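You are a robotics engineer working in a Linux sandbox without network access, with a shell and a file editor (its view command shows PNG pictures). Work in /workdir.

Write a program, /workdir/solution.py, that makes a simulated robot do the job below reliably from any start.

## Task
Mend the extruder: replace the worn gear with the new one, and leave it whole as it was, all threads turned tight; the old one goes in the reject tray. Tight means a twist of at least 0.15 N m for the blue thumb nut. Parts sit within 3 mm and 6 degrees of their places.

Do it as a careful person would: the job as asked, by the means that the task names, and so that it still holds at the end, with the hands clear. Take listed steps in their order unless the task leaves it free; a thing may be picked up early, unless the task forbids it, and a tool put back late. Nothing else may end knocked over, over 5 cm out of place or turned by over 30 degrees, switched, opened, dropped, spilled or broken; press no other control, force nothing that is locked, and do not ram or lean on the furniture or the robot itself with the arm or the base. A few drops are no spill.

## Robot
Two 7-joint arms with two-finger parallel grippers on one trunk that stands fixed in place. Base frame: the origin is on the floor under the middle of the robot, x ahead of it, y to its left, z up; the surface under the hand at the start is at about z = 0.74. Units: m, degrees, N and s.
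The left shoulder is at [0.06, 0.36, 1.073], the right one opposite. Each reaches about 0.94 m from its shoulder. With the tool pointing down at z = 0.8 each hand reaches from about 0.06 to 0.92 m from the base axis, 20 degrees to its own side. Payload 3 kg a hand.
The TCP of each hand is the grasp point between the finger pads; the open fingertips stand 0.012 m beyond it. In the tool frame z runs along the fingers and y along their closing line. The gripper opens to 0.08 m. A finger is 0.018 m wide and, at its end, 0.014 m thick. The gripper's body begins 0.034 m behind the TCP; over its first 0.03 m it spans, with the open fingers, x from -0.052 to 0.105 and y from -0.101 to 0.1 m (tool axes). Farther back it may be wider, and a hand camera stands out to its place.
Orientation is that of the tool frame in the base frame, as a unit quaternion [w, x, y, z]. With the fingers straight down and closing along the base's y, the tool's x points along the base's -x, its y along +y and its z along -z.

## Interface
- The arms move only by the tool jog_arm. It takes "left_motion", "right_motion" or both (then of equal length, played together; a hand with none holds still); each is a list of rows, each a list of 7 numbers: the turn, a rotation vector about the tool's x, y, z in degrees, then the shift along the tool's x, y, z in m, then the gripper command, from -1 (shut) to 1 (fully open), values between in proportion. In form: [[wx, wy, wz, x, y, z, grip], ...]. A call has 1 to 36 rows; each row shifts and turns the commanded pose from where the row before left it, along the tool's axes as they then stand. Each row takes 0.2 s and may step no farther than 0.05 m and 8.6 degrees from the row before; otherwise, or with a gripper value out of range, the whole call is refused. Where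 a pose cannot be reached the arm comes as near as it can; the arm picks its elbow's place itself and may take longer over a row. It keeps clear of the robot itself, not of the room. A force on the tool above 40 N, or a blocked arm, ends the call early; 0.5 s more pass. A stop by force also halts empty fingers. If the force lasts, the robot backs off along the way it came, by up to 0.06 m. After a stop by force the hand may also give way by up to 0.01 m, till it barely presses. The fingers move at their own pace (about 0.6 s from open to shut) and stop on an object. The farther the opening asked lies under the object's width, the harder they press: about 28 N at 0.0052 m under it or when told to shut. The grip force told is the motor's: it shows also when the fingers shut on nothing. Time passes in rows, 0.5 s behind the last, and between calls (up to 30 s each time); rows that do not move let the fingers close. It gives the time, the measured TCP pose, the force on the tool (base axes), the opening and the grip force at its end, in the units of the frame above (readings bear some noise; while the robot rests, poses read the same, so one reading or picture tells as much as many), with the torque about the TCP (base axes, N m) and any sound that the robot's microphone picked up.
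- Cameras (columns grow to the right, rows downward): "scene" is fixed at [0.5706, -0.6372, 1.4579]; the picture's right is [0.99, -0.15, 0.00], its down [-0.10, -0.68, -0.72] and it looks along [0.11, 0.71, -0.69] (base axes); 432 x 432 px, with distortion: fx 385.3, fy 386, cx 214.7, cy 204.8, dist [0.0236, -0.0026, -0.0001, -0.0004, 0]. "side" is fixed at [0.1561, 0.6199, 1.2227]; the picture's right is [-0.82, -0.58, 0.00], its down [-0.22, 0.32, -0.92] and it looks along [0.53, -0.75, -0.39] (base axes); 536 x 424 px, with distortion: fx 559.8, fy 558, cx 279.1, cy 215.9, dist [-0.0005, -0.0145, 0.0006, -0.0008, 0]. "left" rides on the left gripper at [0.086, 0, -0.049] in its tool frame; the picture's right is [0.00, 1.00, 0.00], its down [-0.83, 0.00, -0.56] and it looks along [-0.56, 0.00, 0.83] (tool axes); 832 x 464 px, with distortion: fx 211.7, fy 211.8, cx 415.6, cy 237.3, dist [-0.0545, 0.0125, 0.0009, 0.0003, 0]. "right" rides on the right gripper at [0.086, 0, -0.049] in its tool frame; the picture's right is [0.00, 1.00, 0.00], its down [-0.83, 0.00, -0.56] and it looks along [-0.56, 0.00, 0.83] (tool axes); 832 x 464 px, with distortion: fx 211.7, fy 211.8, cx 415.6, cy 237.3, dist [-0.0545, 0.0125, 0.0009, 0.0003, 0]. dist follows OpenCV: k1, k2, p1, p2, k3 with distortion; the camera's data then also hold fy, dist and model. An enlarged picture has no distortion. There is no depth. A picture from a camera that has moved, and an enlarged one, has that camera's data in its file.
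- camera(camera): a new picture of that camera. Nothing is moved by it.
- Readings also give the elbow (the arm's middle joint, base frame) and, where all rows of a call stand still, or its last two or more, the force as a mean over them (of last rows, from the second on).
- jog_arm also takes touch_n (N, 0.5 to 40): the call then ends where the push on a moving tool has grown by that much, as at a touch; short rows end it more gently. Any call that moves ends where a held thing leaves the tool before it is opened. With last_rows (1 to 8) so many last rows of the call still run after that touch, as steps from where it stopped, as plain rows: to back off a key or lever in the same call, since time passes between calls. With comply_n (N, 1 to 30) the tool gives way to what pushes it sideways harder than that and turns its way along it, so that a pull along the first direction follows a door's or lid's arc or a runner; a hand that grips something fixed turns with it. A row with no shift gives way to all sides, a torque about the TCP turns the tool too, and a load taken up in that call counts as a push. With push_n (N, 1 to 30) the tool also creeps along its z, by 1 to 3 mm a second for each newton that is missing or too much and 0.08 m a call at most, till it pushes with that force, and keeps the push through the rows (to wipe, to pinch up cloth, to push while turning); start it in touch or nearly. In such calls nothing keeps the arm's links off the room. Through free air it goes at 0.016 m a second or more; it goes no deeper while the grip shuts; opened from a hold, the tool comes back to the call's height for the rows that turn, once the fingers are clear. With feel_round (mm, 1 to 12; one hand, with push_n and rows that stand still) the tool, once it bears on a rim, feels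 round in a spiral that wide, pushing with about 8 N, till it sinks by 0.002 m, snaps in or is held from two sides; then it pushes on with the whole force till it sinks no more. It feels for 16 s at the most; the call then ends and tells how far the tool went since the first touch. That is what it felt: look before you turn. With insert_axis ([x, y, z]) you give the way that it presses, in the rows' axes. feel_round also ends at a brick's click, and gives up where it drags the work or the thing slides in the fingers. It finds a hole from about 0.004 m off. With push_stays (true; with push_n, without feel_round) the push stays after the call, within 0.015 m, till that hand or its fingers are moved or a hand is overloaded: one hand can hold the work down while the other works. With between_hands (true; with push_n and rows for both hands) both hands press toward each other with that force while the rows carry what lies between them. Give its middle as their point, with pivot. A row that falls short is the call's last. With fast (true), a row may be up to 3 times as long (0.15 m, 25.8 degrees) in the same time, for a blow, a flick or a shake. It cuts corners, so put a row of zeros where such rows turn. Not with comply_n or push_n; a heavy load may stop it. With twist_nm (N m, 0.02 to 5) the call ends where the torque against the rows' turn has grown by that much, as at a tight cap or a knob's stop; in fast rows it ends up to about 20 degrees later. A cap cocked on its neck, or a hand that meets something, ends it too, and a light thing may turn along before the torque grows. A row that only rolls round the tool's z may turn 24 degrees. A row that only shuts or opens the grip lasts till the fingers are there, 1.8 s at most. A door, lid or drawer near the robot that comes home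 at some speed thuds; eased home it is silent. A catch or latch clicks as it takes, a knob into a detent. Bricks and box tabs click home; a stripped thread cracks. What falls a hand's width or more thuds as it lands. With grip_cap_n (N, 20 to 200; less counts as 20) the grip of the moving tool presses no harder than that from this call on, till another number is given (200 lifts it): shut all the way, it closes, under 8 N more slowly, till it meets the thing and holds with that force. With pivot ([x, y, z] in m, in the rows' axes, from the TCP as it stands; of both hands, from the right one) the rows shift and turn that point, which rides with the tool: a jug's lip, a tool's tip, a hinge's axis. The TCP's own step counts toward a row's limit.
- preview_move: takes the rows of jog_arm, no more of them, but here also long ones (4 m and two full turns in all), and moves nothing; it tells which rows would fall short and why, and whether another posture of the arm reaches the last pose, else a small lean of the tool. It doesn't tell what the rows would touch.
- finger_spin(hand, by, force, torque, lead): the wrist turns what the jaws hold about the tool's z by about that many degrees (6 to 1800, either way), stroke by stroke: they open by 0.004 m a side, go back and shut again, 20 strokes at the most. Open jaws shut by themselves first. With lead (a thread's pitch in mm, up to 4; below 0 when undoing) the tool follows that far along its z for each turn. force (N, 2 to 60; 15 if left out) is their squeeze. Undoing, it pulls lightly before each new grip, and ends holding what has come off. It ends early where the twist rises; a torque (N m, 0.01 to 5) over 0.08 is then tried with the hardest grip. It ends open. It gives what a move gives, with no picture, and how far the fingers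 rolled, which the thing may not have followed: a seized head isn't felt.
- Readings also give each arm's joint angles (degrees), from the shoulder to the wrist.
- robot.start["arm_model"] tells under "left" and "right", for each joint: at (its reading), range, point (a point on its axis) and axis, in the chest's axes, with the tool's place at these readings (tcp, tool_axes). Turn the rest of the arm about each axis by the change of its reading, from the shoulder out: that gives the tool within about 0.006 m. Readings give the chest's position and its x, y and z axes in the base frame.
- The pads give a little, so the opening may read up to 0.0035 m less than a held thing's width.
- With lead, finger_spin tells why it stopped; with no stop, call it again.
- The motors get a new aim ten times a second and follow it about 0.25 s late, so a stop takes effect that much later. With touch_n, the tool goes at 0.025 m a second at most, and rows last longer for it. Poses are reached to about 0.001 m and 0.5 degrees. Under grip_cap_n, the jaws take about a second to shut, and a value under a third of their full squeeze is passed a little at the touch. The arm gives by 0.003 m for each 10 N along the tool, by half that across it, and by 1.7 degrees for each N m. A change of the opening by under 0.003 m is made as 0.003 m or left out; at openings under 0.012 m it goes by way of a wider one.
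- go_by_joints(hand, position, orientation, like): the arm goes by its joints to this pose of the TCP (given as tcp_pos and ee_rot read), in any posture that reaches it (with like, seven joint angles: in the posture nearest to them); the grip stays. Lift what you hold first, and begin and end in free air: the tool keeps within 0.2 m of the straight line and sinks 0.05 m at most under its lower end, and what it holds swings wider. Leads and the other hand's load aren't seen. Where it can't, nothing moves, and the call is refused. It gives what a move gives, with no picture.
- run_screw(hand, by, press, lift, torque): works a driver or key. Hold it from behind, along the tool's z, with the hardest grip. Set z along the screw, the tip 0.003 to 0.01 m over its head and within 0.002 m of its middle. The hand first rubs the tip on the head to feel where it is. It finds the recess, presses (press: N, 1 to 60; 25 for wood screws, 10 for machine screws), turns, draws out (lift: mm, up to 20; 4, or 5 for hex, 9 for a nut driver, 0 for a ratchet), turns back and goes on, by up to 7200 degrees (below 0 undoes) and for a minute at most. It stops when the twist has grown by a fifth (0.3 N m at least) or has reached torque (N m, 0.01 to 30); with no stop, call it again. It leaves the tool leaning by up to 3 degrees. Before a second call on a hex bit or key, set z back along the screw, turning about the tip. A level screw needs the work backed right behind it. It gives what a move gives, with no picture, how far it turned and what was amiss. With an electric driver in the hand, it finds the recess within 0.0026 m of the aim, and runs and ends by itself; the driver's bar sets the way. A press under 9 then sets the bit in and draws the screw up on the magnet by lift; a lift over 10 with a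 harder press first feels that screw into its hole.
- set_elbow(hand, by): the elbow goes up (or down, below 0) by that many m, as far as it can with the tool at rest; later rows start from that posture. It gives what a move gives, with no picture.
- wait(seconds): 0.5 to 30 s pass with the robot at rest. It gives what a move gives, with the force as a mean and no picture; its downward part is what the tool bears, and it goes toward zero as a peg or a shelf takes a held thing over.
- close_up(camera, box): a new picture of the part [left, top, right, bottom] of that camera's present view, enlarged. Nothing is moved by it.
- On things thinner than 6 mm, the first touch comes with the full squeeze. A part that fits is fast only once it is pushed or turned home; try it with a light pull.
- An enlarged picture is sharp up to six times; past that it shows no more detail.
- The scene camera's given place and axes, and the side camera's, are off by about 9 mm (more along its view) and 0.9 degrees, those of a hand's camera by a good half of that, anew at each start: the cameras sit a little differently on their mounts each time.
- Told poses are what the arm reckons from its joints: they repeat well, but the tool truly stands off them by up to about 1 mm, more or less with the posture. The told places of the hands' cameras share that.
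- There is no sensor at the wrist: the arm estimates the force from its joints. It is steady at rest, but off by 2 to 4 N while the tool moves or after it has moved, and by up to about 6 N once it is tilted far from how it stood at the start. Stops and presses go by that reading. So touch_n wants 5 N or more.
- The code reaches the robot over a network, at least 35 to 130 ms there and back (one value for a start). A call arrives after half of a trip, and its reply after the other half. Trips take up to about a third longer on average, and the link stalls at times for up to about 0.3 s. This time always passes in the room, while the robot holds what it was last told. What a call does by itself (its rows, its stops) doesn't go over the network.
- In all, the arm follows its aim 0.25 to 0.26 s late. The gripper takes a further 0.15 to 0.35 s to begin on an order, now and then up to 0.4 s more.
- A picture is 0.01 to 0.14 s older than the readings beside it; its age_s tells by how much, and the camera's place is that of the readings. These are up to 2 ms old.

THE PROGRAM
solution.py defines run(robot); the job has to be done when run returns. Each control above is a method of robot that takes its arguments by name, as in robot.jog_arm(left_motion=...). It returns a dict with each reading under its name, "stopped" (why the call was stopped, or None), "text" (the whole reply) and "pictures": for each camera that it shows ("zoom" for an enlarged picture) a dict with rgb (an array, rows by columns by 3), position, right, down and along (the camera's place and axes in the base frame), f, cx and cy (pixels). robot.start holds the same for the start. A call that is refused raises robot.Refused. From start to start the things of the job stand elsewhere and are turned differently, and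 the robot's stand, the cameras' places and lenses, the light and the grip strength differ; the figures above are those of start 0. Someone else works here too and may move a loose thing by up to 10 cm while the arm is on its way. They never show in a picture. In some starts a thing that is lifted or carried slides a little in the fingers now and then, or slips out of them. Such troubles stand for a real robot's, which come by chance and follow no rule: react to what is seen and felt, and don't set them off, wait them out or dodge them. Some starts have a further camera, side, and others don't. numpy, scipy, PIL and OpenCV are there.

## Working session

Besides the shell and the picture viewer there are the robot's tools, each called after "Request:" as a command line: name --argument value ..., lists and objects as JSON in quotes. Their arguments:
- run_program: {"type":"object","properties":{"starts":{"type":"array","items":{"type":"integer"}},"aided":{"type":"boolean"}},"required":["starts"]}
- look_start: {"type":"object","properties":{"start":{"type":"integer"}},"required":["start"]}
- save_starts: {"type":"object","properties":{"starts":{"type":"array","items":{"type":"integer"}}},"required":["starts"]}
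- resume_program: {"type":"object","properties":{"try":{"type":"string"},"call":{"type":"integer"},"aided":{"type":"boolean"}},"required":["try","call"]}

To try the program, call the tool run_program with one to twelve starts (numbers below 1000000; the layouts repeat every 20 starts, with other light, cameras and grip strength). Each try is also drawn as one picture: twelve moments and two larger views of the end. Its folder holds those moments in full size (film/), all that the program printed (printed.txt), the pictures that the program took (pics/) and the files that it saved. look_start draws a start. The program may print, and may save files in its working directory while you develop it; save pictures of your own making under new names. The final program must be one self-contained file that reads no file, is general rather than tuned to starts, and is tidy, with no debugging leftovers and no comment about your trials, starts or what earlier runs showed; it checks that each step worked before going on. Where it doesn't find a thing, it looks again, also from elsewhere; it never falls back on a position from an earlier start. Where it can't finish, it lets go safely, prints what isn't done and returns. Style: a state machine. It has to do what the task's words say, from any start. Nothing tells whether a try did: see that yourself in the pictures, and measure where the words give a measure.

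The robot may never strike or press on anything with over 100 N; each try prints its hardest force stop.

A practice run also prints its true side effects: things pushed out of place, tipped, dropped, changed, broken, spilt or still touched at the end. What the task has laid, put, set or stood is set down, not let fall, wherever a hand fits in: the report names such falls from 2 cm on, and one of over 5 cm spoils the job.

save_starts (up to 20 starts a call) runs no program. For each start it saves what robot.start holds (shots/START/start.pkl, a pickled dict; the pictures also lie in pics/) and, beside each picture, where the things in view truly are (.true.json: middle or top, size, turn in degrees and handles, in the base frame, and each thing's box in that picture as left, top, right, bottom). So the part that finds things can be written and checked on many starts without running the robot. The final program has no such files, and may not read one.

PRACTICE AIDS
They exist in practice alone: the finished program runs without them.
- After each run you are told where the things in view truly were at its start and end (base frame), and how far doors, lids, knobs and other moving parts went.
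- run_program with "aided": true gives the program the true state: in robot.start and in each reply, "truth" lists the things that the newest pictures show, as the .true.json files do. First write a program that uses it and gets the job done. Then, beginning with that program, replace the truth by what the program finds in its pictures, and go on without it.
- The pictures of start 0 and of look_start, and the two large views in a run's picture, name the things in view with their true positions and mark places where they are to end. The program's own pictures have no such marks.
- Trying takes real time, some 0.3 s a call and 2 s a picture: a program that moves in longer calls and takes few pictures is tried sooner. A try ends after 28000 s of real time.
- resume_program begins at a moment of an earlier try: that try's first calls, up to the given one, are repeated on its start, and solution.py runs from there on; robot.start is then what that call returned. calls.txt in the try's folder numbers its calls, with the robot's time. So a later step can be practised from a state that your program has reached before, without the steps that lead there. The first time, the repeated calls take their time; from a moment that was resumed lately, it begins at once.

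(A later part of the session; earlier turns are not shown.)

```bash
cd /workdir && cat src/1_geom.py
```

```text
"""Replace the worn gear of an extruder and leave the extruder whole.

The hand cameras are calibrated on the fingers and the extruder. Things are found by laying the outlines of
simple solid models on the edges in the pictures. A state machine moves one part at a time and checks each move.
"""
from contextlib import suppress
from enum import Enum, auto
from functools import lru_cache
from itertools import product

import cv2
import numpy as np
from scipy.spatial.transform import Rotation

MM = 1e-3
TABLE = 0.74  # about the height of the table top


# ---------------------------------------------------------------- poses

def unit(v):
    return v / np.maximum(np.linalg.norm(v, axis=-1, keepdims=True), 1e-12)


def pose(shift=(0, 0, 0), turn=(0, 0, 0)):
    """A 4 x 4 transform from a shift and a rotation vector in degrees."""
    m = np.eye(4)
    m[:3, :3] = cv2.Rodrigues(np.radians(np.asarray(turn, float)))[0]
    m[:3, 3] = shift
    return m


def upright(position, yaw):
    return pose(position, (0, 0, yaw))


def raised(m, height):
    return pose((0, 0, height)) @ m


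def backed(m, distance):
    """The pose moved along its own z."""
    return m @ pose((0, 0, distance))


def nudged(m, x):
    """The pose shifted by x[:3] and turned by x[3:], in its own axes."""
    return m @ pose(x[:3], x[3:])


def turned(m, turn):
    """The pose turned where it is, by a rotation vector in the base's axes."""
    return nudged(m, (0, 0, 0, *(np.asarray(turn) @ m[:3, :3])))


def apply(m, points):
    return np.asarray(points) @ m[:3, :3].T + m[:3, 3]


def inverse(m):
    out = np.eye(4)
    out[:3, :3] = m[:3, :3].T
    out[:3, 3] = -m[:3, 3] @ m[:3, :3]
    return out


def turn_of(m):
    return Rotation.from_matrix(m[:3, :3]).as_rotvec(degrees=True)


def heading(m):
    return np.degrees(np.arctan2(m[1, 0] - m[0, 1], m[0, 0] + m[1, 1]))


def azimuth(v):
    return np.degrees(np.arctan2(v[1], v[0]))


def tilt(m):
    return np.degrees(np.arccos(np.clip(m[2, 2], -1, 1)))


def pitch_of(m):
    """The part of the tilt that is about the y axis."""
    return np.degrees(np.arctan2(m[0, 2], m[2, 2]))


def leaned(m, angle):
    return m @ pose(turn=(0, angle, 0))


def apart(a, b):
    return np.linalg.norm(a[:3, 3] - b[:3, 3])


def is_near(a, b, distance, degrees):
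    return apart(a, b) < distance and np.linalg.norm(turn_of(inverse(a) @ b)) < degrees


def wrap(angle, about=0, period=360):
    """The equivalent of the angle that is nearest to another."""
    return about + (angle - about + period / 2) % period - period / 2


def steps(limit, pitch):
    count = int(limit / pitch + 1e-6)
    return np.arange(-count, count + 1) * pitch


def grid(xs, ys, zs=(0,)):
    return np.stack(np.meshgrid(xs, ys, zs, indexing='ij'), -1).reshape(-1, 3).astype(float)


def square(limit, pitch):
    """Level shifts of up to a limit, pitch apart."""
    return grid(steps(limit, pitch), steps(limit, pitch))


# ---------------------------------------------------------------- solids

# A tint is a mix of R, G and B that is higher on a solid than beside it.
RED, BLUE, YELLOW = (1, -0.5, -0.5), (-0.9, -0.1, 1), (0.7, 0.3, -1)
LIGHT, DARK, ANY = (0.4, 0.4, 0.4), (-0.4, -0.4, -0.4), (0, 0, 0)
BULK = (ANY, 0)  # the look of a solid that hides and obstructs but is not looked for


class Solid:
    """A convex solid, given as a stack of polygons (mm), with points spread along its edges."""

    def __init__(self, rings, tint=ANY, weight=1.0):
        rings = np.asarray(rings, float) * MM
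        ahead = np.roll(rings, -1, axis=1)
        along = ahead - rings
        sides = unit(np.cross(along[:-1] + along[1:], np.diff(rings, axis=0)))
        caps = unit(np.cross(along[[0, -1], 0], along[[0, -1], 1])) * [[-1], [1]]
        faces = np.concatenate([[caps[0] + 0 * rings[0]], sides, [caps[1] + 0 * rings[0]]])
        start, end, one, two = (np.concatenate([a.reshape(-1, 3), b.reshape(-1, 3)]) for a, b in (
            (rings, rings[:-1]), (ahead, rings[1:]), (faces[:-1], sides), (faces[1:], np.roll(sides, 1, axis=1))))
        counts = np.maximum(1, np.round(np.linalg.norm(end - start, axis=1) / (1.7 * MM))).astype(int)
        edge = np.repeat(np.arange(len(counts)), counts)
        share = (np.arange(len(edge)) - np.searchsorted(edge, edge) + 0.5) / counts[edge]
        points = start[edge] + share[:, None] * (end - start)[edge]
        self.corners = rings.reshape(-1, 3)
        self.skin = np.concatenate([self.corners, points[::3]])
        self.points, edge = (points, edge) if weight else (points[:0], edge[:0])
        self.tangents, self.one, self.two = unit(end - start)[edge], one[edge], two[edge]
        self.tints = np.tile(np.array(tint, float), (len(edge), 1))
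        self.weights = np.full(len(edge), weight, float)
        self.marks = np.full(len(edge), np.ptp(rings[..., 2]) < 0.1 * MM)
        normals = np.concatenate([caps, sides.reshape(-1, 3)])
        self.planes = np.column_stack([normals, -(normals @ self.corners.T).max(axis=1)])


def rectangle(x, y, z):
    """x and y are ranges; a single number stands for plus and minus that."""
    (x0, x1), (y0, y1) = ((-v, v) if np.isscalar(v) else sorted(v) for v in (x, y))
    return [(x0, y0, z), (x1, y0, z), (x1, y1, z), (x0, y1, z)]


def box(x, y, z, *look):
    return Solid([rectangle(x, y, level) for level in z], *look)


def lathe(profile, *look, x=0, facets=24):
    """A round solid from its (radius, height) pairs."""
    angles = np.arange(facets) * 2 * np.pi / facets
    circle = np.column_stack([np.cos(angles), np.sin(angles), 0 * angles]) * (1 + (np.pi / facets) ** 2 / 2)
    return Solid([circle * radius + [x, 0, height] for radius, height in profile], *look)


def disc(radius, height, *look, **layout):
    """A round mark, or the mouth of a hole, on a top or bottom face."""
    return lathe([(radius, height - 0.01), (radius, height + 0.01)], *look, **layout)


class Shape:
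    """A rigid thing made of convex solids."""

    def __init__(self, *solids):
        self.solids = solids
        for name in ('points', 'tangents', 'one', 'two', 'tints', 'weights', 'marks', 'corners', 'skin', 'planes'):
            setattr(self, name, np.concatenate([getattr(s, name) for s in solids]))
        self.first_planes = np.cumsum([0] + [len(s.planes) for s in solids[:-1]])

    def hides(self, points, eye, margin):
        """Which of the points lie behind or in the shape, grown by margin, as seen from the eye."""
        near = self.planes[:, :3] @ points.T + self.planes[:, 3:] - margin
        far = (self.planes[:, :3] @ eye + self.planes[:, 3] - margin)[:, None]
        crossing = near / np.where(near == far, 1e-12, near - far)
        enter = np.maximum.reduceat(np.where(near > 0, np.where(far > 0, 2, crossing), 0), self.first_planes)
        leave = np.minimum.reduceat(np.where(far > 0, crossing, 1), self.first_planes)
        return (enter < leave).any(axis=0)

    def distance(self, points):
        """About how far each point is from the shape; below 0 inside."""
        heights = self.planes[:, :3] @ points.T + self.planes[:, 3:]
        return np.maximum.reduceat(heights, self.first_planes).min(axis=0)

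    def bottom(self, at):
        """The height of the lowest point of the shape at a pose."""
        return apply(at, self.corners)[:, 2].min()


def gap(one, one_at, two, two_at):
    """About the distance between two placed shapes; below 0 where they overlap."""
    between = inverse(one_at) @ two_at
    return min(one.distance(apply(between, two.skin)).min(), two.distance(apply(inverse(between), one.skin)).min())


# ---------------------------------------------------------------- the things' shapes (mm)

# The origin of the extruder, the tray and the board is at the level of the board's top; x is their long axis.
STUD = 46
EXTRUDER = Shape(
    box(69.8, 44.8, (0, 8.7), DARK, 0.5), box(21, 21, (8.7, 49), *BULK), box(57.6, 22.9, (49, 54), RED),
    lathe([(3.75, 54), (3.75, 101.9), (2.55, 103.1)], ANY, 2, facets=16),
    *[lathe([(7, 54), (7, 78)], *BULK, x=x, facets=12) for x in (STUD, -STUD)],
    *[lathe([(2.95, 78), (2.95, 90.6), (1.95, 91.6)], x=x, facets=12) for x in (STUD, -STUD)])
PLATE_TOP, COVER_TOP = 54 * MM, 86 * MM
TRAY_FLOOR, BOARD_THICKNESS = 4 * MM, 8 * MM
TRAY = Shape(box(47.5, 38.3, (0, TRAY_FLOOR / MM), *BULK),
             *[box((s * 45.5, s * 49.6), 39.9, (0, 24.3), ANY) for s in (1, -1)],
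             *[box(49.6, (s * 36, s * 39.9), (0, 24.3), ANY) for s in (1, -1)])
TRAY_OUTLINE = Shape(Solid([rectangle(47.5, 38.3, 1.3), rectangle(49.6, 39.9, 24.3)], RED))
BOARD = Shape(box(370, 145, (-BOARD_THICKNESS / MM, 0), *BULK))
BOARD_OUTLINE = Shape(box(370, 145, (-1, 0), BLUE))

# The origin of a part is its middle.
NEW_GEAR = Shape(lathe([(8.3, -7.85), (9.5, -6.6), (9.5, -1.5)], YELLOW),
                 lathe([(9, -1.5), (9, 7.25), (8.4, 7.85)], YELLOW), *[disc(4.1, z, ANY, 0.5) for z in (7.85, -7.85)])
WORN_GEAR = Shape(lathe([(9.5, -7.5), (9.5, -0.6)], BLUE), lathe([(9, -0.6), (9, 7.6), (8.5, 8.3)]),
                  *[disc(5, z, DARK, 0.5) for z in (8.3, -7.5)])
BEARING = Shape(lathe([(10.4, -3.5), (10.8, -3.1), (10.8, 3.35), (10.4, 3.75)]),
                disc(9.2, 3.75, DARK), disc(6.2, 3.77, LIGHT), disc(9.2, -3.5, DARK), disc(6.2, -3.52, LIGHT))
COVER = Shape(box(57.9, 17.85, (-4, 3.8)), disc(4.7, 3.8, facets=16),
              *[disc(3.6, 3.8, x=x, facets=16) for x in (STUD, -STUD)])
NUT = Shape(lathe([(7.2, -7), (11.8, -4), (11.8, 6), (9.7, 7.2)], BLUE, 0.5), disc(5.9, 7.2, YELLOW, 2),
            disc(7.2, -7, LIGHT), disc(3.3, -7.02, DARK))
WHEEL = Shape(lathe([(8.2, -7), (14.9, -4.8), (14.4, 5.9), (13.4, 7)], YELLOW), disc(4.3, -7, DARK, 2))
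UPSIDE_DOWN = pose(turn=(0, 180, 0))

# A hand's frame is the tool's, turned so that z points up from the TCP and the camera is towards -x.
TOOL = np.diag([-1.0, 1.0, -1.0, 1.0])


def finger_bulk(opening):
    half = opening / 2 / MM
    return [solid for s in (1, -1) for solid in (
        box(9, (s * half, s * (half + 14.4)), (-12.1, 6), *BULK),
        Solid([rectangle(9, (s * (half + 8), s * (half + 16)), 6),
               rectangle(9, (s * (half + 24), s * (half + 36)), 34)], *BULK))]


@lru_cache(maxsize=None)
def hand_bulk(opening):
    """The room that the fingers, the palm, the box beside it, the camera and the wrist take up."""
    return Shape(*finger_bulk(opening), Solid([rectangle(21, 101, 34), rectangle(33, 104, 110)], *BULK),
                 box((20, 52), 25, (44, 92), *BULK),
                 Solid([rectangle((x, -20), 23, z) for x, z in ((-95, 46), (-106, 56), (-106, 110))], *BULK),
                 lathe([(80, 110), (145, 200), (145, 270)], *BULK, facets=12))


@lru_cache(maxsize=None)
def hand_outline(opening):
    """What the camera sees of its own hand: the dark pads, the fingers behind them and the palm."""
    half = opening / 2 / MM
    pads = [solid for s in (1, -1) for solid in (
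        box(8.57, (s * (half + 1), s * (half + 9.39)), (-9.25, 6.09), DARK),
        box(9.07, (s * (half - 0.3), s * (half + 2.5)), (-9.75, 6.59), *BULK),
        box(8.47, (s * (half + 9.39), s * (half + 14)), (-9.25, 6.09), *BULK))]
    return Shape(*pads, *finger_bulk(opening)[1::2], box(32, 101, (34, 90), *BULK))


# ---------------------------------------------------------------- finding outlines in pictures

class View:
    """An undistorted picture, and the hand that took it as it then stood."""

    def __init__(self, picture, hand):
        self.rgb = np.asarray(picture['rgb'], np.float32)
        self.f, self.centre = picture['f'], np.array([picture['cx'], picture['cy']])
        self.size = np.array(self.rgb.shape[1::-1])
        self.hand, self.hand_pose, self.fingers = hand, hand.pose, hand_outline(round(hand.opening, 4))
        self.softened = {}

    @property
    def camera(self):
        return self.hand_pose @ self.hand.mount

    def pixels(self, points):
        """Where points, given in the camera's frame, fall in the picture."""
        return self.f * points[..., :2] / np.maximum(points[..., 2:], 1e-3) + self.centre

    def shows(self, pixels):
        return ((pixels > 3) & (pixels < self.size - 4)).all(axis=-1)

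    def soft(self, width):
        if width not in self.softened:
            self.softened[width] = cv2.GaussianBlur(self.rgb, (0, 0), width)
        return self.softened[width]

    def ripple(self, at, radius, height):
        """How much the brightness varies from tooth to gap on the near side of a ring round a part."""
        eye = apply(inverse(at), self.camera[:3, 3])
        angles = np.radians(azimuth(eye) + steps(60, 1.5))
        ring = np.column_stack([radius * np.cos(angles), radius * np.sin(angles), height + 0 * angles])
        colours = sample(self.soft(0.75), self.pixels(apply(inverse(self.camera) @ at, ring))[None])[0]
        levels = np.log(colours.sum(axis=1) + 30)
        return np.median(abs(levels[10:] - 2 * levels[5:-5] + levels[:-10]))

    def saturation(self, shape, at):
        """How far from grey the picture mostly is inside a placed shape."""
        colours = sample(self.soft(1.0), self.pixels(apply(inverse(self.camera) @ at, 0.75 * shape.points))[None])[0]
        return np.median(np.ptp(colours, axis=1) / (colours.max(axis=1) + 30))

    def arrange(self, shape, at, others, camera=None):
        """A placed shape and the placed shapes that may hide it, in the camera's frame."""
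        back = inverse(self.camera if camera is None else camera)
        blockers = list(others) + ([] if shape is self.fingers else [(self.fingers, self.hand_pose)])
        return self, shape, back @ at, [(other, back @ where) for other, where in blockers]


def sample(image, pixels):
    return cv2.remap(image, pixels.astype(np.float32), None, cv2.INTER_LINEAR, borderMode=cv2.BORDER_REPLICATE)


def outline(view, shape, seen, blockers):
    """The points of a shape's outline that the view shows, their outward normals in the picture, and their weights.

    The weights add up to 1, or to less where much of the outline is out of sight.
    """
    eye = inverse(seen)[:3, 3]
    rays = eye - shape.points
    edge_on = shape.marks & (abs(unit(rays)[:, 2]) < 0.3)
    index = np.flatnonzero(((rays * shape.one).sum(1) * (rays * shape.two).sum(1) < 0) & ~edge_on)
    index = index[~shape.hides(shape.points[index], eye, -0.05 * MM)]
    whole = shape.weights[index].sum()
    points = apply(seen, shape.points[index])
    keep = view.shows(view.pixels(points)) & (points[:, 2] > 0.02)
    for other, where in blockers:
        back = inverse(where)
        keep[keep] = ~other.hides(apply(back, points[keep]), back[:3, 3], 0.5 * MM)
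    index = index[keep]
    normals = np.cross(shape.tangents[index], rays[index])
    normals *= np.sign((normals * (shape.one + shape.two)[index]).sum(1))[:, None]
    weights = shape.weights[index]
    return index, unit((normals @ seen[:3, :3].T)[:, :2]), weights / max(weights.sum(), 0.5 * whole, 1)


def falloff(change, tints, leniency=0.0):
    """How much each tint falls in a change of colour; without a tint, how large the change is."""
    size = 0.6 * np.linalg.norm(change, axis=-1)
    tinted = np.maximum(-np.einsum('nkc,nc->nk', change, tints), leniency * size)
    return np.where(tints.any(axis=1)[:, None], tinted, size)


class Match:
    """The edges in a picture that lie within reach (m) of a shape's outline."""

    def __init__(self, view, shape, seen, blockers, reach):
        index, self.normals, self.shares = outline(view, shape, seen, blockers)
        self.view, self.points, self.weights = view, shape.points[index], shape.weights[index]
        placed = apply(seen, self.points)
        pixels, self.scale = view.pixels(placed), placed[:, 2] / view.f
        self.edges, self.clarity = pixels, 0 * self.weights
        if len(index) == 0:
            return
        span = np.maximum(reach / self.scale, 2.0)[:, None]
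        offsets = steps(span.max() + 4, 1)
        line = pixels[:, None] + offsets[:, None] * self.normals[:, None]
        along = self.normals[:, None, ::-1] * [1.3, -1.3]
        colours = sum(sample(view.rgb, line + k * along) for k in (-1, 0, 1)) / 3
        slopes = cv2.filter2D(colours, -1, np.array([[-1, -3, -4, 0, 4, 3, 1]]) / 26)
        fall = falloff(slopes, shape.tints[index], 0.2)
        peaks = (fall >= np.roll(fall, 1, 1)) & (fall > np.roll(fall, -1, 1)) & (abs(offsets) <= span + 0.5)
        contrast = fall / (colours.mean(axis=2) + 30)
        merit = np.sqrt(np.clip(contrast, 0, 0.1)) * peaks * np.exp(-(offsets / span) ** 2)
        rows, best = np.arange(len(index)), merit.argmax(axis=1).clip(1, len(offsets) - 2)
        before, top, after = (fall[rows, best + k] for k in (-1, 0, 1))
        fraction = np.clip((after - before) / np.maximum(2 * (2 * top - before - after), 1e-6), -1, 1)
        self.edges = pixels + (offsets[best] + fraction)[:, None] * self.normals
        self.clarity = np.clip((contrast[rows, best] - 0.006) / 0.02, 0, 1) * (merit[rows, best] > 0)

    def misses(self, seen):
        """How far (m) the edges lie outside the outline at this pose."""
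        return ((self.edges - self.view.pixels(apply(seen, self.points))) * self.normals).sum(1) * self.scale

    def support(self, seen):
        """The share of the outline that lies on an edge."""
        close = abs(self.misses(seen)) < 0.5 * MM + 0.7 * self.scale
        return self.shares @ (self.clarity * close)


def adjust(layout, spread, reach):
    """Find the parameters that lay outlines on the edges within reach of them.

    layout(x) lists arranged shapes; spread tells about how far each parameter may stray from 0.
    Gives the parameters and the support of each outline.
    """
    spread = np.asarray(spread, float)
    free = np.flatnonzero(spread)
    x = np.zeros(len(spread))

    def misses(values):
        return np.concatenate([m.misses(item[2]) for m, item in zip(matches, layout(values))])

    for span in (reach, 0.7 * reach, 0.5 * reach, 1 * MM, 0.7 * MM):
        matches = [Match(*item, span) for item in layout(x)]
        miss = misses(x)
        slopes = np.column_stack([(misses(x + 1e-4 * np.diag(spread)[i]) - miss) / 1e-4 for i in free])
        trust = np.concatenate([m.weights * m.clarity / (0.6 * MM + m.scale) ** 2 for m in matches])
        blur = np.concatenate([0.15 * MM + 0.3 * m.scale for m in matches])
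        step = np.zeros(len(free))
        for slack in span * np.array([1, 0.5, 0.3, 0.3]):
            weighted = slopes.T * trust / (1 + ((miss + slopes @ step) / (blur + slack)) ** 2) ** 2
            step = -np.linalg.solve(weighted @ slopes + np.eye(len(free)), weighted @ miss + x[free] / spread[free])
        x[free] += step * spread[free]
    return x, [m.support(item[2]) for m, item in zip(matches, layout(x))]


def refine(views, shape, at, others, spread, reach=2.5 * MM, frame=np.eye(4)):
    """The pose near a given one that fits the views best, and its mean support.

    spread is that of the shifts along the frame's axes and of the turns about them.
    """
    arranged = [view.arrange(shape, at, others) for view in views]
    own_axes = np.kron(np.eye(2), at[:3, :3].T @ frame[:3, :3])
    x, supports = adjust(lambda x: [(v, s, nudged(seen, own_axes @ x), b) for v, s, seen, b in arranged], spread, reach)
    return nudged(at, own_axes @ x), np.mean(supports)


def scores(view, shape, seen, blockers, shifts, pitch):
    """How well an outline fits when moved by each of the shifts (camera's axes), which lie pitch apart."""
    index, normals, shares = outline(view, shape, seen, blockers)
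    if len(index) == 0:
        return np.zeros(len(shifts))
    stride = 1 + len(index) // 100
    index, normals, shares = index[::stride], normals[::stride], shares[::stride] * stride
    points = apply(seen, shape.points[index])
    width = max(0.75, round(2 * pitch * view.f / points[:, 2].mean()) / 4)
    soft, pixels = view.soft(width), view.pixels(points[:, None] + shifts)
    across = normals[:, None] * width
    along = across[..., ::-1] * [1, -1]
    inner, outer = sample(soft, pixels - across), sample(soft, pixels + across)
    askew = 0.3 * np.linalg.norm(sample(soft, pixels + along) - sample(soft, pixels - along), axis=-1)
    contrast = (falloff(outer - inner, shape.tints[index]) - askew) / ((inner + outer).mean(axis=2) / 2 + 30)
    return shares @ (np.clip(contrast / 0.12, 0, 1) * view.shows(pixels))


def search(view, members, starts, shifts, pitch, others=()):
    """For each start, the best of the shifts (base axes); as (score, pose), best first.

    members is a shape, or lists shapes with their poses in a common frame.
    """
    members = [(members, np.eye(4))] if isinstance(members, Shape) else members
    found, moves = [], shifts @ view.camera[:3, :3]
    for start in starts:
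        placed = [(shape, start @ local) for shape, local in members]
        total = np.mean([scores(*view.arrange(*item, [p for p in placed if p is not item] + list(others)), moves, pitch)
                         for item in placed], axis=0)
        found.append((total.max(), pose(shifts[total.argmax()]) @ start))
    return sorted(found, key=lambda item: -item[0])


def search_around(view, shape, starts, radius, pitch):
    """The same over a wide level area, tile by tile."""
    tiles = [pose(centre) @ start for centre in square(radius + 0.029, 0.06) for start in starts]
    return search(view, shape, tiles, square(0.03, pitch), pitch)
```

```bash
cd /workdir && cat src/2_hand.py
```

```text
# ---------------------------------------------------------------- hands

class Mishap(Exception):
    """A step went wrong in a way that another attempt may mend."""


class OutOfReach(Mishap):
    """The arm does not get to a pose."""


class GiveUp(Exception):
    """The job can't be finished."""


def split(m):
    """A hand's pose as its yaw and its lean, a rotation vector in the axes that the yaw leaves."""
    yaw = heading(m)
    return yaw, turn_of(pose(turn=(0, 0, -yaw)) @ m)


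def is_by_faces(local):
    """Whether fingers close on the end faces of a part that has this pose in the hand."""
    return abs(local[1, 2]) > 0.7


class Hand:
    """One arm with its gripper and camera."""

    TRAVEL, CARRY, CAREFUL, CREEP = 0.04, 0.025, 0.005, 0.002  # m for each row of 0.2 s
    WIDE_OPEN = 0.08

    def __init__(self, robot, side, yaws, home_yaw, turns):
        self.robot, self.side = robot, side
        self.yaws, self.home_yaw = yaws, home_yaw  # the range of its yaw, and the yaw at which it usually works
        self.turns = turns  # the turns from that yaw at which it looks at things from different sides
        self.reading = robot.start
        self.asked = self.WIDE_OPEN
        self.load = None
        self.calibrated = False
        self.easy_posture = self.read('joint angles')
        self.shoulder = np.add(robot.start['chest position'], robot.start['arm_model'][side]['point'][0])
        picture = robot.start['pictures'][side]
        camera = np.eye(4)
        camera[:3] = np.column_stack([picture[key] for key in ('right', 'down', 'along', 'position')])
        camera[:3, :3] = Rotation.from_matrix(camera[:3, :3]).as_matrix()
        self.mount = inverse(self.pose) @ camera
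        self.lens = np.array([[picture['f'], 0, picture['cx']], [0, picture['f'], picture['cy']], [0, 0, 1]])
        self.distortion = np.array(picture.get('dist', [0] * 5), float)
        self.picture_size = np.array(np.shape(picture['rgb'])[1::-1])

    def read(self, name):
        return np.array(self.reading[f'{self.side}_{name}'], float)

    @property
    def pose(self):
        m = pose(self.read('tcp_pos'))
        m[:3, :3] = Rotation.from_quat(np.roll(self.read('ee_rot'), -1)).as_matrix()
        return m @ TOOL

    @property
    def position(self):
        return self.read('tcp_pos')

    @property
    def opening(self):
        return float(self.read('opening'))

    @property
    def push(self):
        """The upward force on the hand."""
        return self.read('wrist_force')[2]

    @property
    def twist(self):
        """The torque on the hand about the vertical."""
        return self.read('moment')[2]

    @property
    def contorted(self):
        """Whether the upper arm has rolled so far that the wrist is short of room to turn."""
        return abs(self.read('joint angles')[2]) > 45

    def unwound(self, yaw):
        return wrap(yaw, np.mean(self.yaws))

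    @property
    def yaw(self):
        return self.unwound(heading(self.pose))

    def can_turn_to(self, yaw):
        return self.yaws[0] <= self.unwound(yaw) <= self.yaws[1]

    def is_at(self, target, tolerance, degrees):
        return is_near(self.pose, target, tolerance, degrees)

    def within_reach(self, at):
        """The nearest pose to this one at which the arm is neither stretched nor folded."""
        out = (at[:3, 3] - self.shoulder) * [1, 1, 0]
        return pose(unit(out) * np.clip(np.linalg.norm(out), 0.34, 0.76) - out) @ at

    def heard(self, sound):
        return any('heard' in line and sound in line for line in self.reading['text'].splitlines())

    def row(self, step=np.eye(4)):
        """The row for a step in the hand's own axes."""
        step = TOOL @ step @ TOOL
        return [float(v) for v in (*turn_of(step), *step[:3, 3], 2 * self.asked / self.WIDE_OPEN - 1)]

    def play(self, rows, **options):
        """Run rows. Tells whether a stop that the options ask for ended them."""
        for first in range(0, len(rows), 36):
            try:
                self.reading = self.robot.jog_arm(**{f'{self.side}_motion': rows[first:first + 36]}, **options)
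            except self.robot.Refused as refusal:
                raise Mishap(f'a move was refused: {refusal}')
            stopped = self.reading['stopped']
            if self.load and ('left the tool' in (stopped or '') or self.opening < 0.25 * self.load.width):
                part, self.load = self.load, None
                part.lose()
                raise Mishap(f'the {part.name} slipped from the fingers')
            if stopped and not options:
                raise Mishap(f'the {self.side} hand was {stopped}')
            if stopped:
                return True
        return False

    def path(self, target, pace):
        start = self.pose
        (yaw0, lean0), (yaw1, lean1) = split(start), split(target)
        a = np.array([*start[:3, 3], self.unwound(yaw0), *lean0])
        b = np.array([*target[:3, 3], self.unwound(yaw1), *lean1])
        count = int(max(apart(start, target) / pace, np.linalg.norm((b - a)[3:]) / 7.5)) + 1
        poses = [upright(v[:3], v[3]) @ pose(turn=v[4:]) for v in np.linspace(a, b, count + 1)]
        return [self.row(inverse(here) @ there) for here, there in zip(poses, poses[1:])]

    def go(self, target, pace=None):
        """Go straight to a pose through free air."""
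        pace = pace or (self.CARRY if self.load else self.TRAVEL)
        for slowing in (1, 2, 4):
            self.play(self.path(target, pace / slowing) + [self.row()])
            if self.is_at(target, 6 * MM, 4):
                return
        raise OutOfReach(f'the {self.side} hand does not get to its aim')

    def reach(self, target, tolerance=0.4 * MM, degrees=0.5):
        """Take out what is left of the error after a move."""
        for _ in range(3):
            if self.is_at(target, tolerance, degrees):
                return
            self.go(target, self.CAREFUL)
        if not self.is_at(target, 2 * MM, 2):
            raise OutOfReach(f'the {self.side} hand does not get to its aim')

    def feel(self, target, force=8, pace=CAREFUL):
        """Go slowly to a pose. Tells whether a touch ended the move before."""
        return self.play(self.path(target, pace), touch_n=force)

    def approach(self, target):
        """Go slowly to a pose that should be free."""
        if self.feel(target, 10):
            raise Mishap(f'the {self.side} hand met something on its way')

    def shift(self, height, pace=CREEP):
        """Move the hand's aim up or down, whatever it bears on."""
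        count = int(np.ceil(abs(height) / pace))
        self.play([self.row(pose(self.pose[2, :3] * height / count))] * count)

    def straighten(self):
        """Take up an easy posture at the same place, which has to be well up in free air."""
        try:
            self.reading = self.robot.go_by_joints(hand=self.side, position=self.position.tolist(),
                                                   orientation=[0, 0, 1, 0], like=self.easy_posture.tolist())
        except self.robot.Refused as refusal:
            print(f'The {self.side} arm keeps its posture: {refusal}')

    def grip(self, opening):
        self.asked = min(opening, self.WIDE_OPEN)
        self.play([self.row()])

    def holds(self, part):
        span = part.height if is_by_faces(inverse(self.pose) @ part.pose) else part.width
        return -4 * MM < self.opening - span < 2 * MM

    def close_on(self, part):
        self.grip(0)
        if not self.holds(part):
            raise Mishap(f'the fingers did not close on the {part.name}')

    def rolling(self, angle, climb=0.0, about=(0, 0, 0)):
        """Rows that turn the hand about its z through a point of its own, and raise it meanwhile."""
        count = max(1, int(np.ceil(abs(angle) / 24)))
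        step = upright(about, angle / count) @ pose(self.pose[2, :3] * climb / count - about)
        return [[0.0, 0.0, float(-angle / count)] + self.row(step)[3:]] * count

    def look(self, points=None, margin=0.01):
        """A picture of the whole view, or one enlarged to take in the points (base frame) and a margin."""
        low, high = np.zeros(2), self.picture_size
        if points is not None:
            seen = apply(inverse(self.pose @ self.mount), points)
            seen[:, 2] = np.maximum(seen[:, 2], 0.4 * np.linalg.norm(seen, axis=1))
            pixels = cv2.projectPoints(seen, np.zeros(3), np.zeros(3), self.lens, self.distortion)[0][:, 0]
            border = margin * self.lens[0, 0] / seen[:, 2].mean()
            low, high = np.clip([pixels.min(0) - border, pixels.max(0) + border], 0, self.picture_size)
            half = np.maximum((high - low) / 2, self.picture_size / 12)
            middle = np.clip((low + high) / 2, half, self.picture_size - half)
            low, high = middle - half, middle + half
        reply = self.robot.close_up(camera=self.side, box=[int(round(v)) for v in (*low, *high)])
        return View(reply['pictures']['zoom'], self)
```

```bash
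cd /workdir && cat src/3_bench.py
```

```text
# ---------------------------------------------------------------- what is known about the bench

LEANS = (0, -12, 20, -24, 34, -33, 46)  # about the hand's y; with these the fingertips are still its lowest points


def righting_lean(local):
    """The lean of the hand that brings a part that has this pose in it most nearly upright."""
    return np.clip(-turn_of(local)[1], min(LEANS), max(LEANS))


class Thing:
    """A shape at a pose, which may ride on another thing or on a hand."""

    def __init__(self, name, shape):
        self.name, self.shape = name, shape
        self.carrier, self.local, self.known = None, np.eye(4), False

    @property
    def pose(self):
        return self.local if self.carrier is None else self.carrier.pose @ self.local

    @property
    def position(self):
        return self.pose[:3, 3]

    def put(self, at, carrier=None):
        self.carrier, self.local, self.known = carrier, at if carrier is None else inverse(carrier.pose) @ at, True

    def lose(self):
        self.put(self.pose)
        self.known = False

    def corners(self):
        return apply(self.pose, self.shape.corners)


class Part(Thing):
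    """A part of the extruder. Lengths are in mm: its width in the fingers and its height, how far over its middle
    the TCP holds it, the middle's place on the extruder, and the height of the top of the pin that it goes on.
    """

    def __init__(self, name, shape, width, height, hold, seat, pin_top, fixing=None, yaw=0, period=30, flat=False):
        super().__init__(name, shape)
        self.width, self.height, self.hold = width * MM, height * MM, hold * MM
        self.seat = upright(np.array(seat) * MM, yaw)
        self.entry = (pin_top + height / 2 - seat[2]) * MM  # the height over the seat at which it meets the pin
        self.fixing = fixing
        self.period = period  # turns by this angle leave its outline as it is
        self.round = period < 180
        self.flat = flat  # it is the same either way up
        self.clear_opening = self.width + 0.014
        self.room = hand_bulk(self.clear_opening)  # what the hand takes up as it comes for the part

    def ways_to_lie(self, on_edge=True):
        if not self.round:
            return [upright((0, 0, 0), yaw) for yaw in range(0, 180, 6)]
        ways = [np.eye(4)] + [leaned(upright((0, 0, 0), yaw), 90) for yaw in range(0, 180, 45) if on_edge]
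        return ways + ([] if self.flat else [way @ UPSIDE_DOWN for way in ways])

    def is_off_colour(self, view, at):
        """Whether a view is too colourful at a pose for a part that is grey."""
        return not np.ptp(self.shape.tints, axis=1).any() and view.saturation(self.shape, at) > 0.16

    def has_heading(self, at):
        """Whether a turn about the vertical changes the part's outline at this pose."""
        return not self.round or 15 < tilt(at) < 165

    def ways_to_hold(self):
        """The hand's poses for closing on the loose part just over what it lies on, and how makeshift each is."""
        at = self.pose
        if not self.has_heading(at):
            turns = [(turn, 20 * (turn % self.period > 0)) for turn in range(0, 360, 15)]
        elif self.round:
            turns = [(side + askew, 15 * abs(askew)) for side in range(0, 360, 90) for askew in (0, -20, 20)]
        else:
            turns = [(side + askew, 30 * abs(askew)) for side in (0, 180) for askew in (0, -8, 8)]
        aside = (4 if self.round else 25) * MM
        for (turn, makeshift), lean, shift in product(turns, LEANS, (0, -aside, aside)):
            along = at[:3, 2 if self.round and self.has_heading(at) else 0]
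            hold = leaned(upright(self.position, azimuth(along) + turn) @ pose((shift, 0, 0)), lean)
            lowest = max(0, self.shape.bottom(at) + 1.8 * MM - self.room.bottom(hold))
            hold = raised(hold, self.hold if lean == 0 and tilt(at) < 15 else lowest)
            for extra in (0, 1.5, 3.5):
                yield raised(hold, extra * MM), makeshift + 300 * (shift != 0) + 100 * extra

    def in_fingers(self, hold):
        """How the part sits in a hand that shuts on it at a pose: the fingers centre it and turn it square."""
        local = inverse(hold) @ self.pose
        turn = (-90 * np.sign(local[1, 2]), 0, 0) if is_by_faces(local) else (0, pitch_of(local), 0)
        return pose((local[0, 3], 0, local[2, 3]), turn)

    def sits_well(self):
        """Whether the part sits so squarely in the fingers that it can be fitted."""
        x, y, z = self.local[:3, 3]
        square_enough = tilt(self.local) < (3 if self.fixing == 'thread' else 6)
        return square_enough and np.hypot(x, y) < 3 * MM and -4 * MM < z + self.hold < 1.2 * MM

    def resting(self, at, floor):
        """The pose moved up or down till the part rests on a floor."""
        return raised(at, floor - self.shape.bottom(at))

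    def release_pose(self, local, point, yaw, lean):
        """The hand's pose at a yaw and a lean that has the part over a point, and it or the hand down at its level."""
        hold = leaned(upright((0, 0, 0), yaw), lean)
        bottom = min(self.shape.bottom(hold @ local), self.room.bottom(hold))
        return pose(point - [*(hold @ local)[:2, 3], bottom]) @ hold


class Bench:
    """The things on the board, where they were last seen, and where the board was seen to be bare."""

    CELL = 2 * MM

    def __init__(self):
        self.extruder, self.tray, self.board = Thing('extruder', EXTRUDER), Thing('tray', TRAY), Thing('board', BOARD)
        self.worn_gear = Part('worn gear', WORN_GEAR, 18, 16, 12.5, (0, 0, 62), 103)
        self.new_gear = Part('new gear', NEW_GEAR, 18, 16, 12.5, (0, 0, 62), 103)
        self.bearing = Part('bearing', BEARING, 22, 7, 9.5, (0, 0, 73.5), 103, flat=True)
        self.cover = Part('cover', COVER, 36, 8, 9, (0, 0, 82), 103, period=180, flat=True)
        self.nuts = [Part('thumb nut', NUT, 24, 14, 7.5, (x, 0, 93), 91.3, 'thread') for x in (-STUD, STUD)]
        self.wheel = Part('feed wheel', WHEEL, 30, 14, 6, (0, 0, 100), 103, 'push fit', yaw=15)
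        self.fitted = [self.worn_gear, self.bearing, self.cover, *self.nuts, self.wheel]
        for part in self.fitted:
            part.put(part.seat, self.extruder)
        self.parts = self.fitted + [self.new_gear]
        xs, ys = (steps(half, self.CELL) for half in BOARD.corners.max(axis=0)[:2])
        self.cells = grid(xs, ys).reshape(len(xs), len(ys), 3)
        self.bare = np.zeros(self.cells.shape[:2], bool)
        self.cluttered = self.bare.copy()

    @property
    def level(self):
        """The height of the board's top."""
        return self.extruder.position[2] if self.extruder.known else TABLE + BOARD_THICKNESS

    def placed(self, *skipped):
        """The shapes and poses of the things on the board, but for some."""
        return [(t.shape, t.pose) for t in (self.extruder, self.tray, *self.parts) if t.known and t not in skipped]

    def loose(self, *skipped):
        return [part for part in self.parts if part.known and part.carrier is None and part not in skipped]

    def assembly(self):
        return [self.extruder] + [part for part in self.parts if part.known and part.carrier is self.extruder]

    def assembly_members(self):
        """The shapes that show of the extruder, with their poses in its frame."""
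        parts = self.assembly()[1:]
        if self.cover in parts:
            parts = [part for part in parts if part.seat[2, 3] >= self.cover.seat[2, 3]]
        return [(EXTRUDER, np.eye(4))] + [(part.shape, part.local) for part in parts]

    def is_in_tray(self, part):
        offset = apply(inverse(self.tray.pose), part.position)
        return part in self.loose() and (abs(offset) < TRAY.corners.max(axis=0)).all()

    def settled(self, part, at):
        """The nearest pose in which a loose part lies steadily on the level face under it."""
        plumb = at[:3, 3] - np.outer(np.arange(0, 0.1, 0.5 * MM), (0, 0, 1))
        floor = self.level - BOARD_THICKNESS
        for shape, where in self.placed(part) + [(BOARD, self.board.pose)]:
            floor = plumb[shape.distance(apply(inverse(where), plumb)) < 0.25 * MM, 2].max(initial=floor)
        angle = 90 * round(tilt(at) / 90) % (180 if part.flat else 360) * part.round
        return part.resting(leaned(upright(at[:3, 3], azimuth(at[:3, 2 if angle == 90 else 0])), angle), floor)

    def past_far_edge(self, points):
        """How far points lie beyond the board's far edge, behind which other things stand."""
        across = self.board.pose[:3, 1] * np.sign(self.board.pose[0, 1])
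        return (points - self.board.position) @ across - BOARD.corners[:, 1].max()

    def could_lie(self, part, at):
        """Whether a part may have this pose, given the other things. Loose ones may have been nudged."""
        loose = self.loose(part)
        return (self.past_far_edge(at[:3, 3]) < 0.04
                and all(other.shape.distance(apply(inverse(other.pose), at[None, :3, 3]))[0] > 0 for other in loose)
                and all(gap(part.shape, at, *other) > -3 * MM for other in self.placed(part, *loose)))

    def places_to_search(self, part):
        """Points all over the board, beside it and on the extruder; those near where the part last was come first."""
        places = [(*part.position[:2], self.level), *apply(self.board.pose, grid(steps(0.3, 0.15), steps(0.15, 0.15))),
                  *(self.extruder.position + [0, 0, top] for top in (PLATE_TOP, COVER_TOP))]
        return sorted(np.array(places), key=lambda place: np.linalg.norm((place - part.position)[:2]))

    def guess_poses(self, views, part, near):
        """Rough poses of a loose part near a point that fit two views: lying steadily, and tipped from there."""
        first, second = views

        def sighted(starts, limit, pitch):
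            found = []
            for score, at in search(first, part.shape, starts, square(limit, pitch), pitch):
                line_of_sight = np.outer(steps(0.03, 1 * MM), unit(at[:3, 3] - first.camera[:3, 3]))
                more, at = search(second, part.shape, [at], line_of_sight, 2 * MM)[0]
                found.append((score + more, at))
            return [at for _, at in sorted(found, key=lambda item: -item[0])]

        guesses = sighted([pose(near) @ way for way in part.ways_to_lie()], 12 * MM, 2 * MM)[:6]
        turns = grid(steps(45, 15), steps(45, 15), steps(4, 4) if not part.round else (0,))
        return guesses + sighted([turned(at, turn) for at in guesses for turn in turns], 5 * MM, 1.25 * MM)[:5]

    def evidence(self, views, part, at):
        """The support for a loose part's pose in views whose places are a little off. A bare outline counts less."""
        shape, others = part.shape, self.placed(part)
        if not self.could_lie(part, at) or any(part.is_off_colour(view, at) for view in views):
            return 0
        marked = any(shape.marks[outline(*view.arrange(shape, at, others))[0]].any() for view in views)
        each = [refine([view], shape, at, others, [0.5 * MM] * 2 + [0] * 4, 1.5 * MM)[1] for view in views]
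        return np.mean(each) - (0 if marked else 0.1)

    def locate(self, views, part, near):
        """The pose of a loose part near a point, however it lies, that fits two views best; and its support."""
        shape, others = part.shape, self.placed(part)
        poses = []
        for at in self.guess_poses(views, part, near):
            for reach in (3.5 * MM, 2.5 * MM, 1.5 * MM):
                at, _ = refine(views, shape, at, others, [3 * MM] * 3 + [8] * 3, reach)
            level = [2 * MM, 2 * MM, 0.3 * MM, 0, 0, 5 * part.has_heading(at)]
            poses += [(at, 0.1)] + [(refine(views, shape, self.settled(part, lying), others, level)[0], 0)
                                    for lying in [at] + ([] if part.flat else [at @ UPSIDE_DOWN])]
        fits = [(at, self.evidence(views, part, at) - doubt) for at, doubt in poses]
        at, support = max(fits, key=lambda fit: fit[1])
        upper, lower = (views[1].ripple(at, 9.2 * MM, height) for height in (4 * MM, -4 * MM))
        teeth_up = part is self.new_gear and upper > lower  # its ends differ by the teeth alone, which belong below
        if teeth_up or part.flat and tilt(at) > 90:
            at = at @ UPSIDE_DOWN
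        return at, support

    def note_clutter(self, view):
        """Note where a view shows bare board, and where it shows sharp edges that belong to no known thing."""
        back = inverse(view.camera)
        seen = apply(back @ self.board.pose, self.cells)
        pixels, per_mm = view.pixels(seen), MM * view.f / (view.camera[2, 3] - self.level)
        covered = np.zeros(view.rgb.shape[:2], np.uint8)
        for shape, at in self.placed() + [(view.fingers, view.hand_pose)]:
            for solid in shape.solids:
                corners = apply(back @ at, solid.corners)
                corners = view.pixels(corners[corners[:, 2] > 0.002]).astype(np.int32)
                if len(corners) > 2:
                    cv2.fillConvexPoly(covered, cv2.convexHull(corners), 255)
        sharp = abs(np.log((view.soft(1.0) + 20) / (view.soft(2.5) + 20))).mean(axis=2) > 0.04
        sharp = cv2.morphologyEx(sharp.astype(np.uint8) * 255, cv2.MORPH_OPEN, np.ones((2, 2), np.uint8))
        covered, sharp = (sample(cv2.dilate(mask, np.ones((2 * int(by * per_mm) + 3,) * 2, np.uint8)), pixels) > 0
                          for mask, by in ((covered, 4), (sharp, 1)))
        fresh = view.shows(pixels) & ~covered & (seen[..., 2] > 0.02) & (np.linalg.norm(seen, axis=-1) < 0.36)
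        self.bare[fresh], self.cluttered[fresh] = ~sharp[fresh], sharp[fresh]

    def under(self, shape, at, margin):
        """The board's cells that a placed shape stands on or comes low over."""
        points = apply(inverse(at) @ self.board.pose, self.cells + [0, 0, 6 * MM])
        near = np.linalg.norm(points, axis=-1) < np.linalg.norm(shape.corners, axis=1).max() + 2 * margin
        near[near] = shape.distance(points[near]) < margin
        return near

    def footprint(self, part, at, hold, margin):
        """The board's cells that a part at a pose and the hand round it need."""
        return self.under(part.shape, at, margin) | self.under(part.room, hold, margin)

    def clearance(self, part, hold):
        """How near the hand comes to a known thing as it comes in along its fingers to hold a part."""
        near = [(shape, at) for shape, at in self.placed(part) if apart(at, hold) < 0.4]
        return min([1] + [gap(part.room, backed(hold, back), *item) for item in near for back in (0, 0.015, 0.03, 0.05)])

    def overhang(self, hand_pose):
        """How far the hand juts out over the board's far edge; the higher up, the more room there is."""
        corners = apply(hand_pose, hand_bulk(Hand.WIDE_OPEN).corners)
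        room = 0.3 * np.maximum(0, corners[:, 2] - hand_pose[2, 3] - 0.04)
        return max(0.0, (self.past_far_edge(corners) - room).max())

    def parking_pose(self, part, hand, failed=()):
        """The hand's pose for setting the held part down, as upright as the hand can lean it.

        Where the board allows it, this leaves room to take up the other parts and to set the cover down. Parts go
        near the extruder; one that is held at a slant goes farther out, with the wrist swung towards the robot.
        """
        taken = ~self.bare
        for other in self.loose():
            taken |= self.footprint(other, other.pose, raised(other.pose, other.hold), 0.005)
        usual = wrap(heading(self.board.pose), hand.home_yaw, 180)
        if self.cover.carrier is self.extruder:
            local = pose((0, 0, -self.cover.hold))
            reserved = next(self.poses_among(taken, self.cover, local, usual, 0, hand, 0.37), None)
            if reserved is not None:
                taken |= self.footprint(self.cover, reserved @ local, reserved, 0.005)
        lean, turns, distance = righting_lean(part.local), [heading(part.seat)], 0
        if part.round and abs(lean) > 15:
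            turns, distance = np.sign(lean * usual) * np.array([30, 0, 60]), 0.27
        for share, cells, turn in product((1, 0.7, 0), (taken, ~self.bare), turns):
            for hold in self.poses_among(cells, part, part.local, usual + turn, share * lean, hand, distance):
                if not any(is_near(hold, other, 0.06, 10) for other in failed):
                    return hold
        return None

    def poses_among(self, taken, part, local, yaw, lean, hand, distance):
        """Poses for setting a part down clear of the taken cells, best so far to the hand's side of the extruder."""
        middle = part.release_pose(local, self.board.position, yaw, lean)
        needed = self.footprint(part, middle @ local, middle, 0.007).astype(np.float32)
        rim = min(taken.shape) // 2
        crowded = cv2.filter2D(np.pad(taken, rim, constant_values=True).astype(np.float32), -1, needed)
        spots = apply(self.board.pose, self.cells[::3, ::3][crowded[rim:-rim:3, rim:-rim:3] < 0.5])
        x, y, _ = (spots - self.extruder.position).T
        cramped = np.maximum(0, 0.44 - np.linalg.norm((spots - hand.shoulder)[:, :2], axis=1))
        for i in np.argsort(abs(abs(y) - distance) + (1 if abs(lean) > 15 else 0.2) * abs(x) + cramped):
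            hold = pose(spots[i] - self.board.position) @ middle
            if y[i] * np.sign(hand.shoulder[1]) > 0.125 and self.overhang(hold) < 0.02 \
                    and gap(part.room, hold, EXTRUDER, self.extruder.pose) > 0.01 and self.clearance(part, hold) > 0.01:
                yield hold
```

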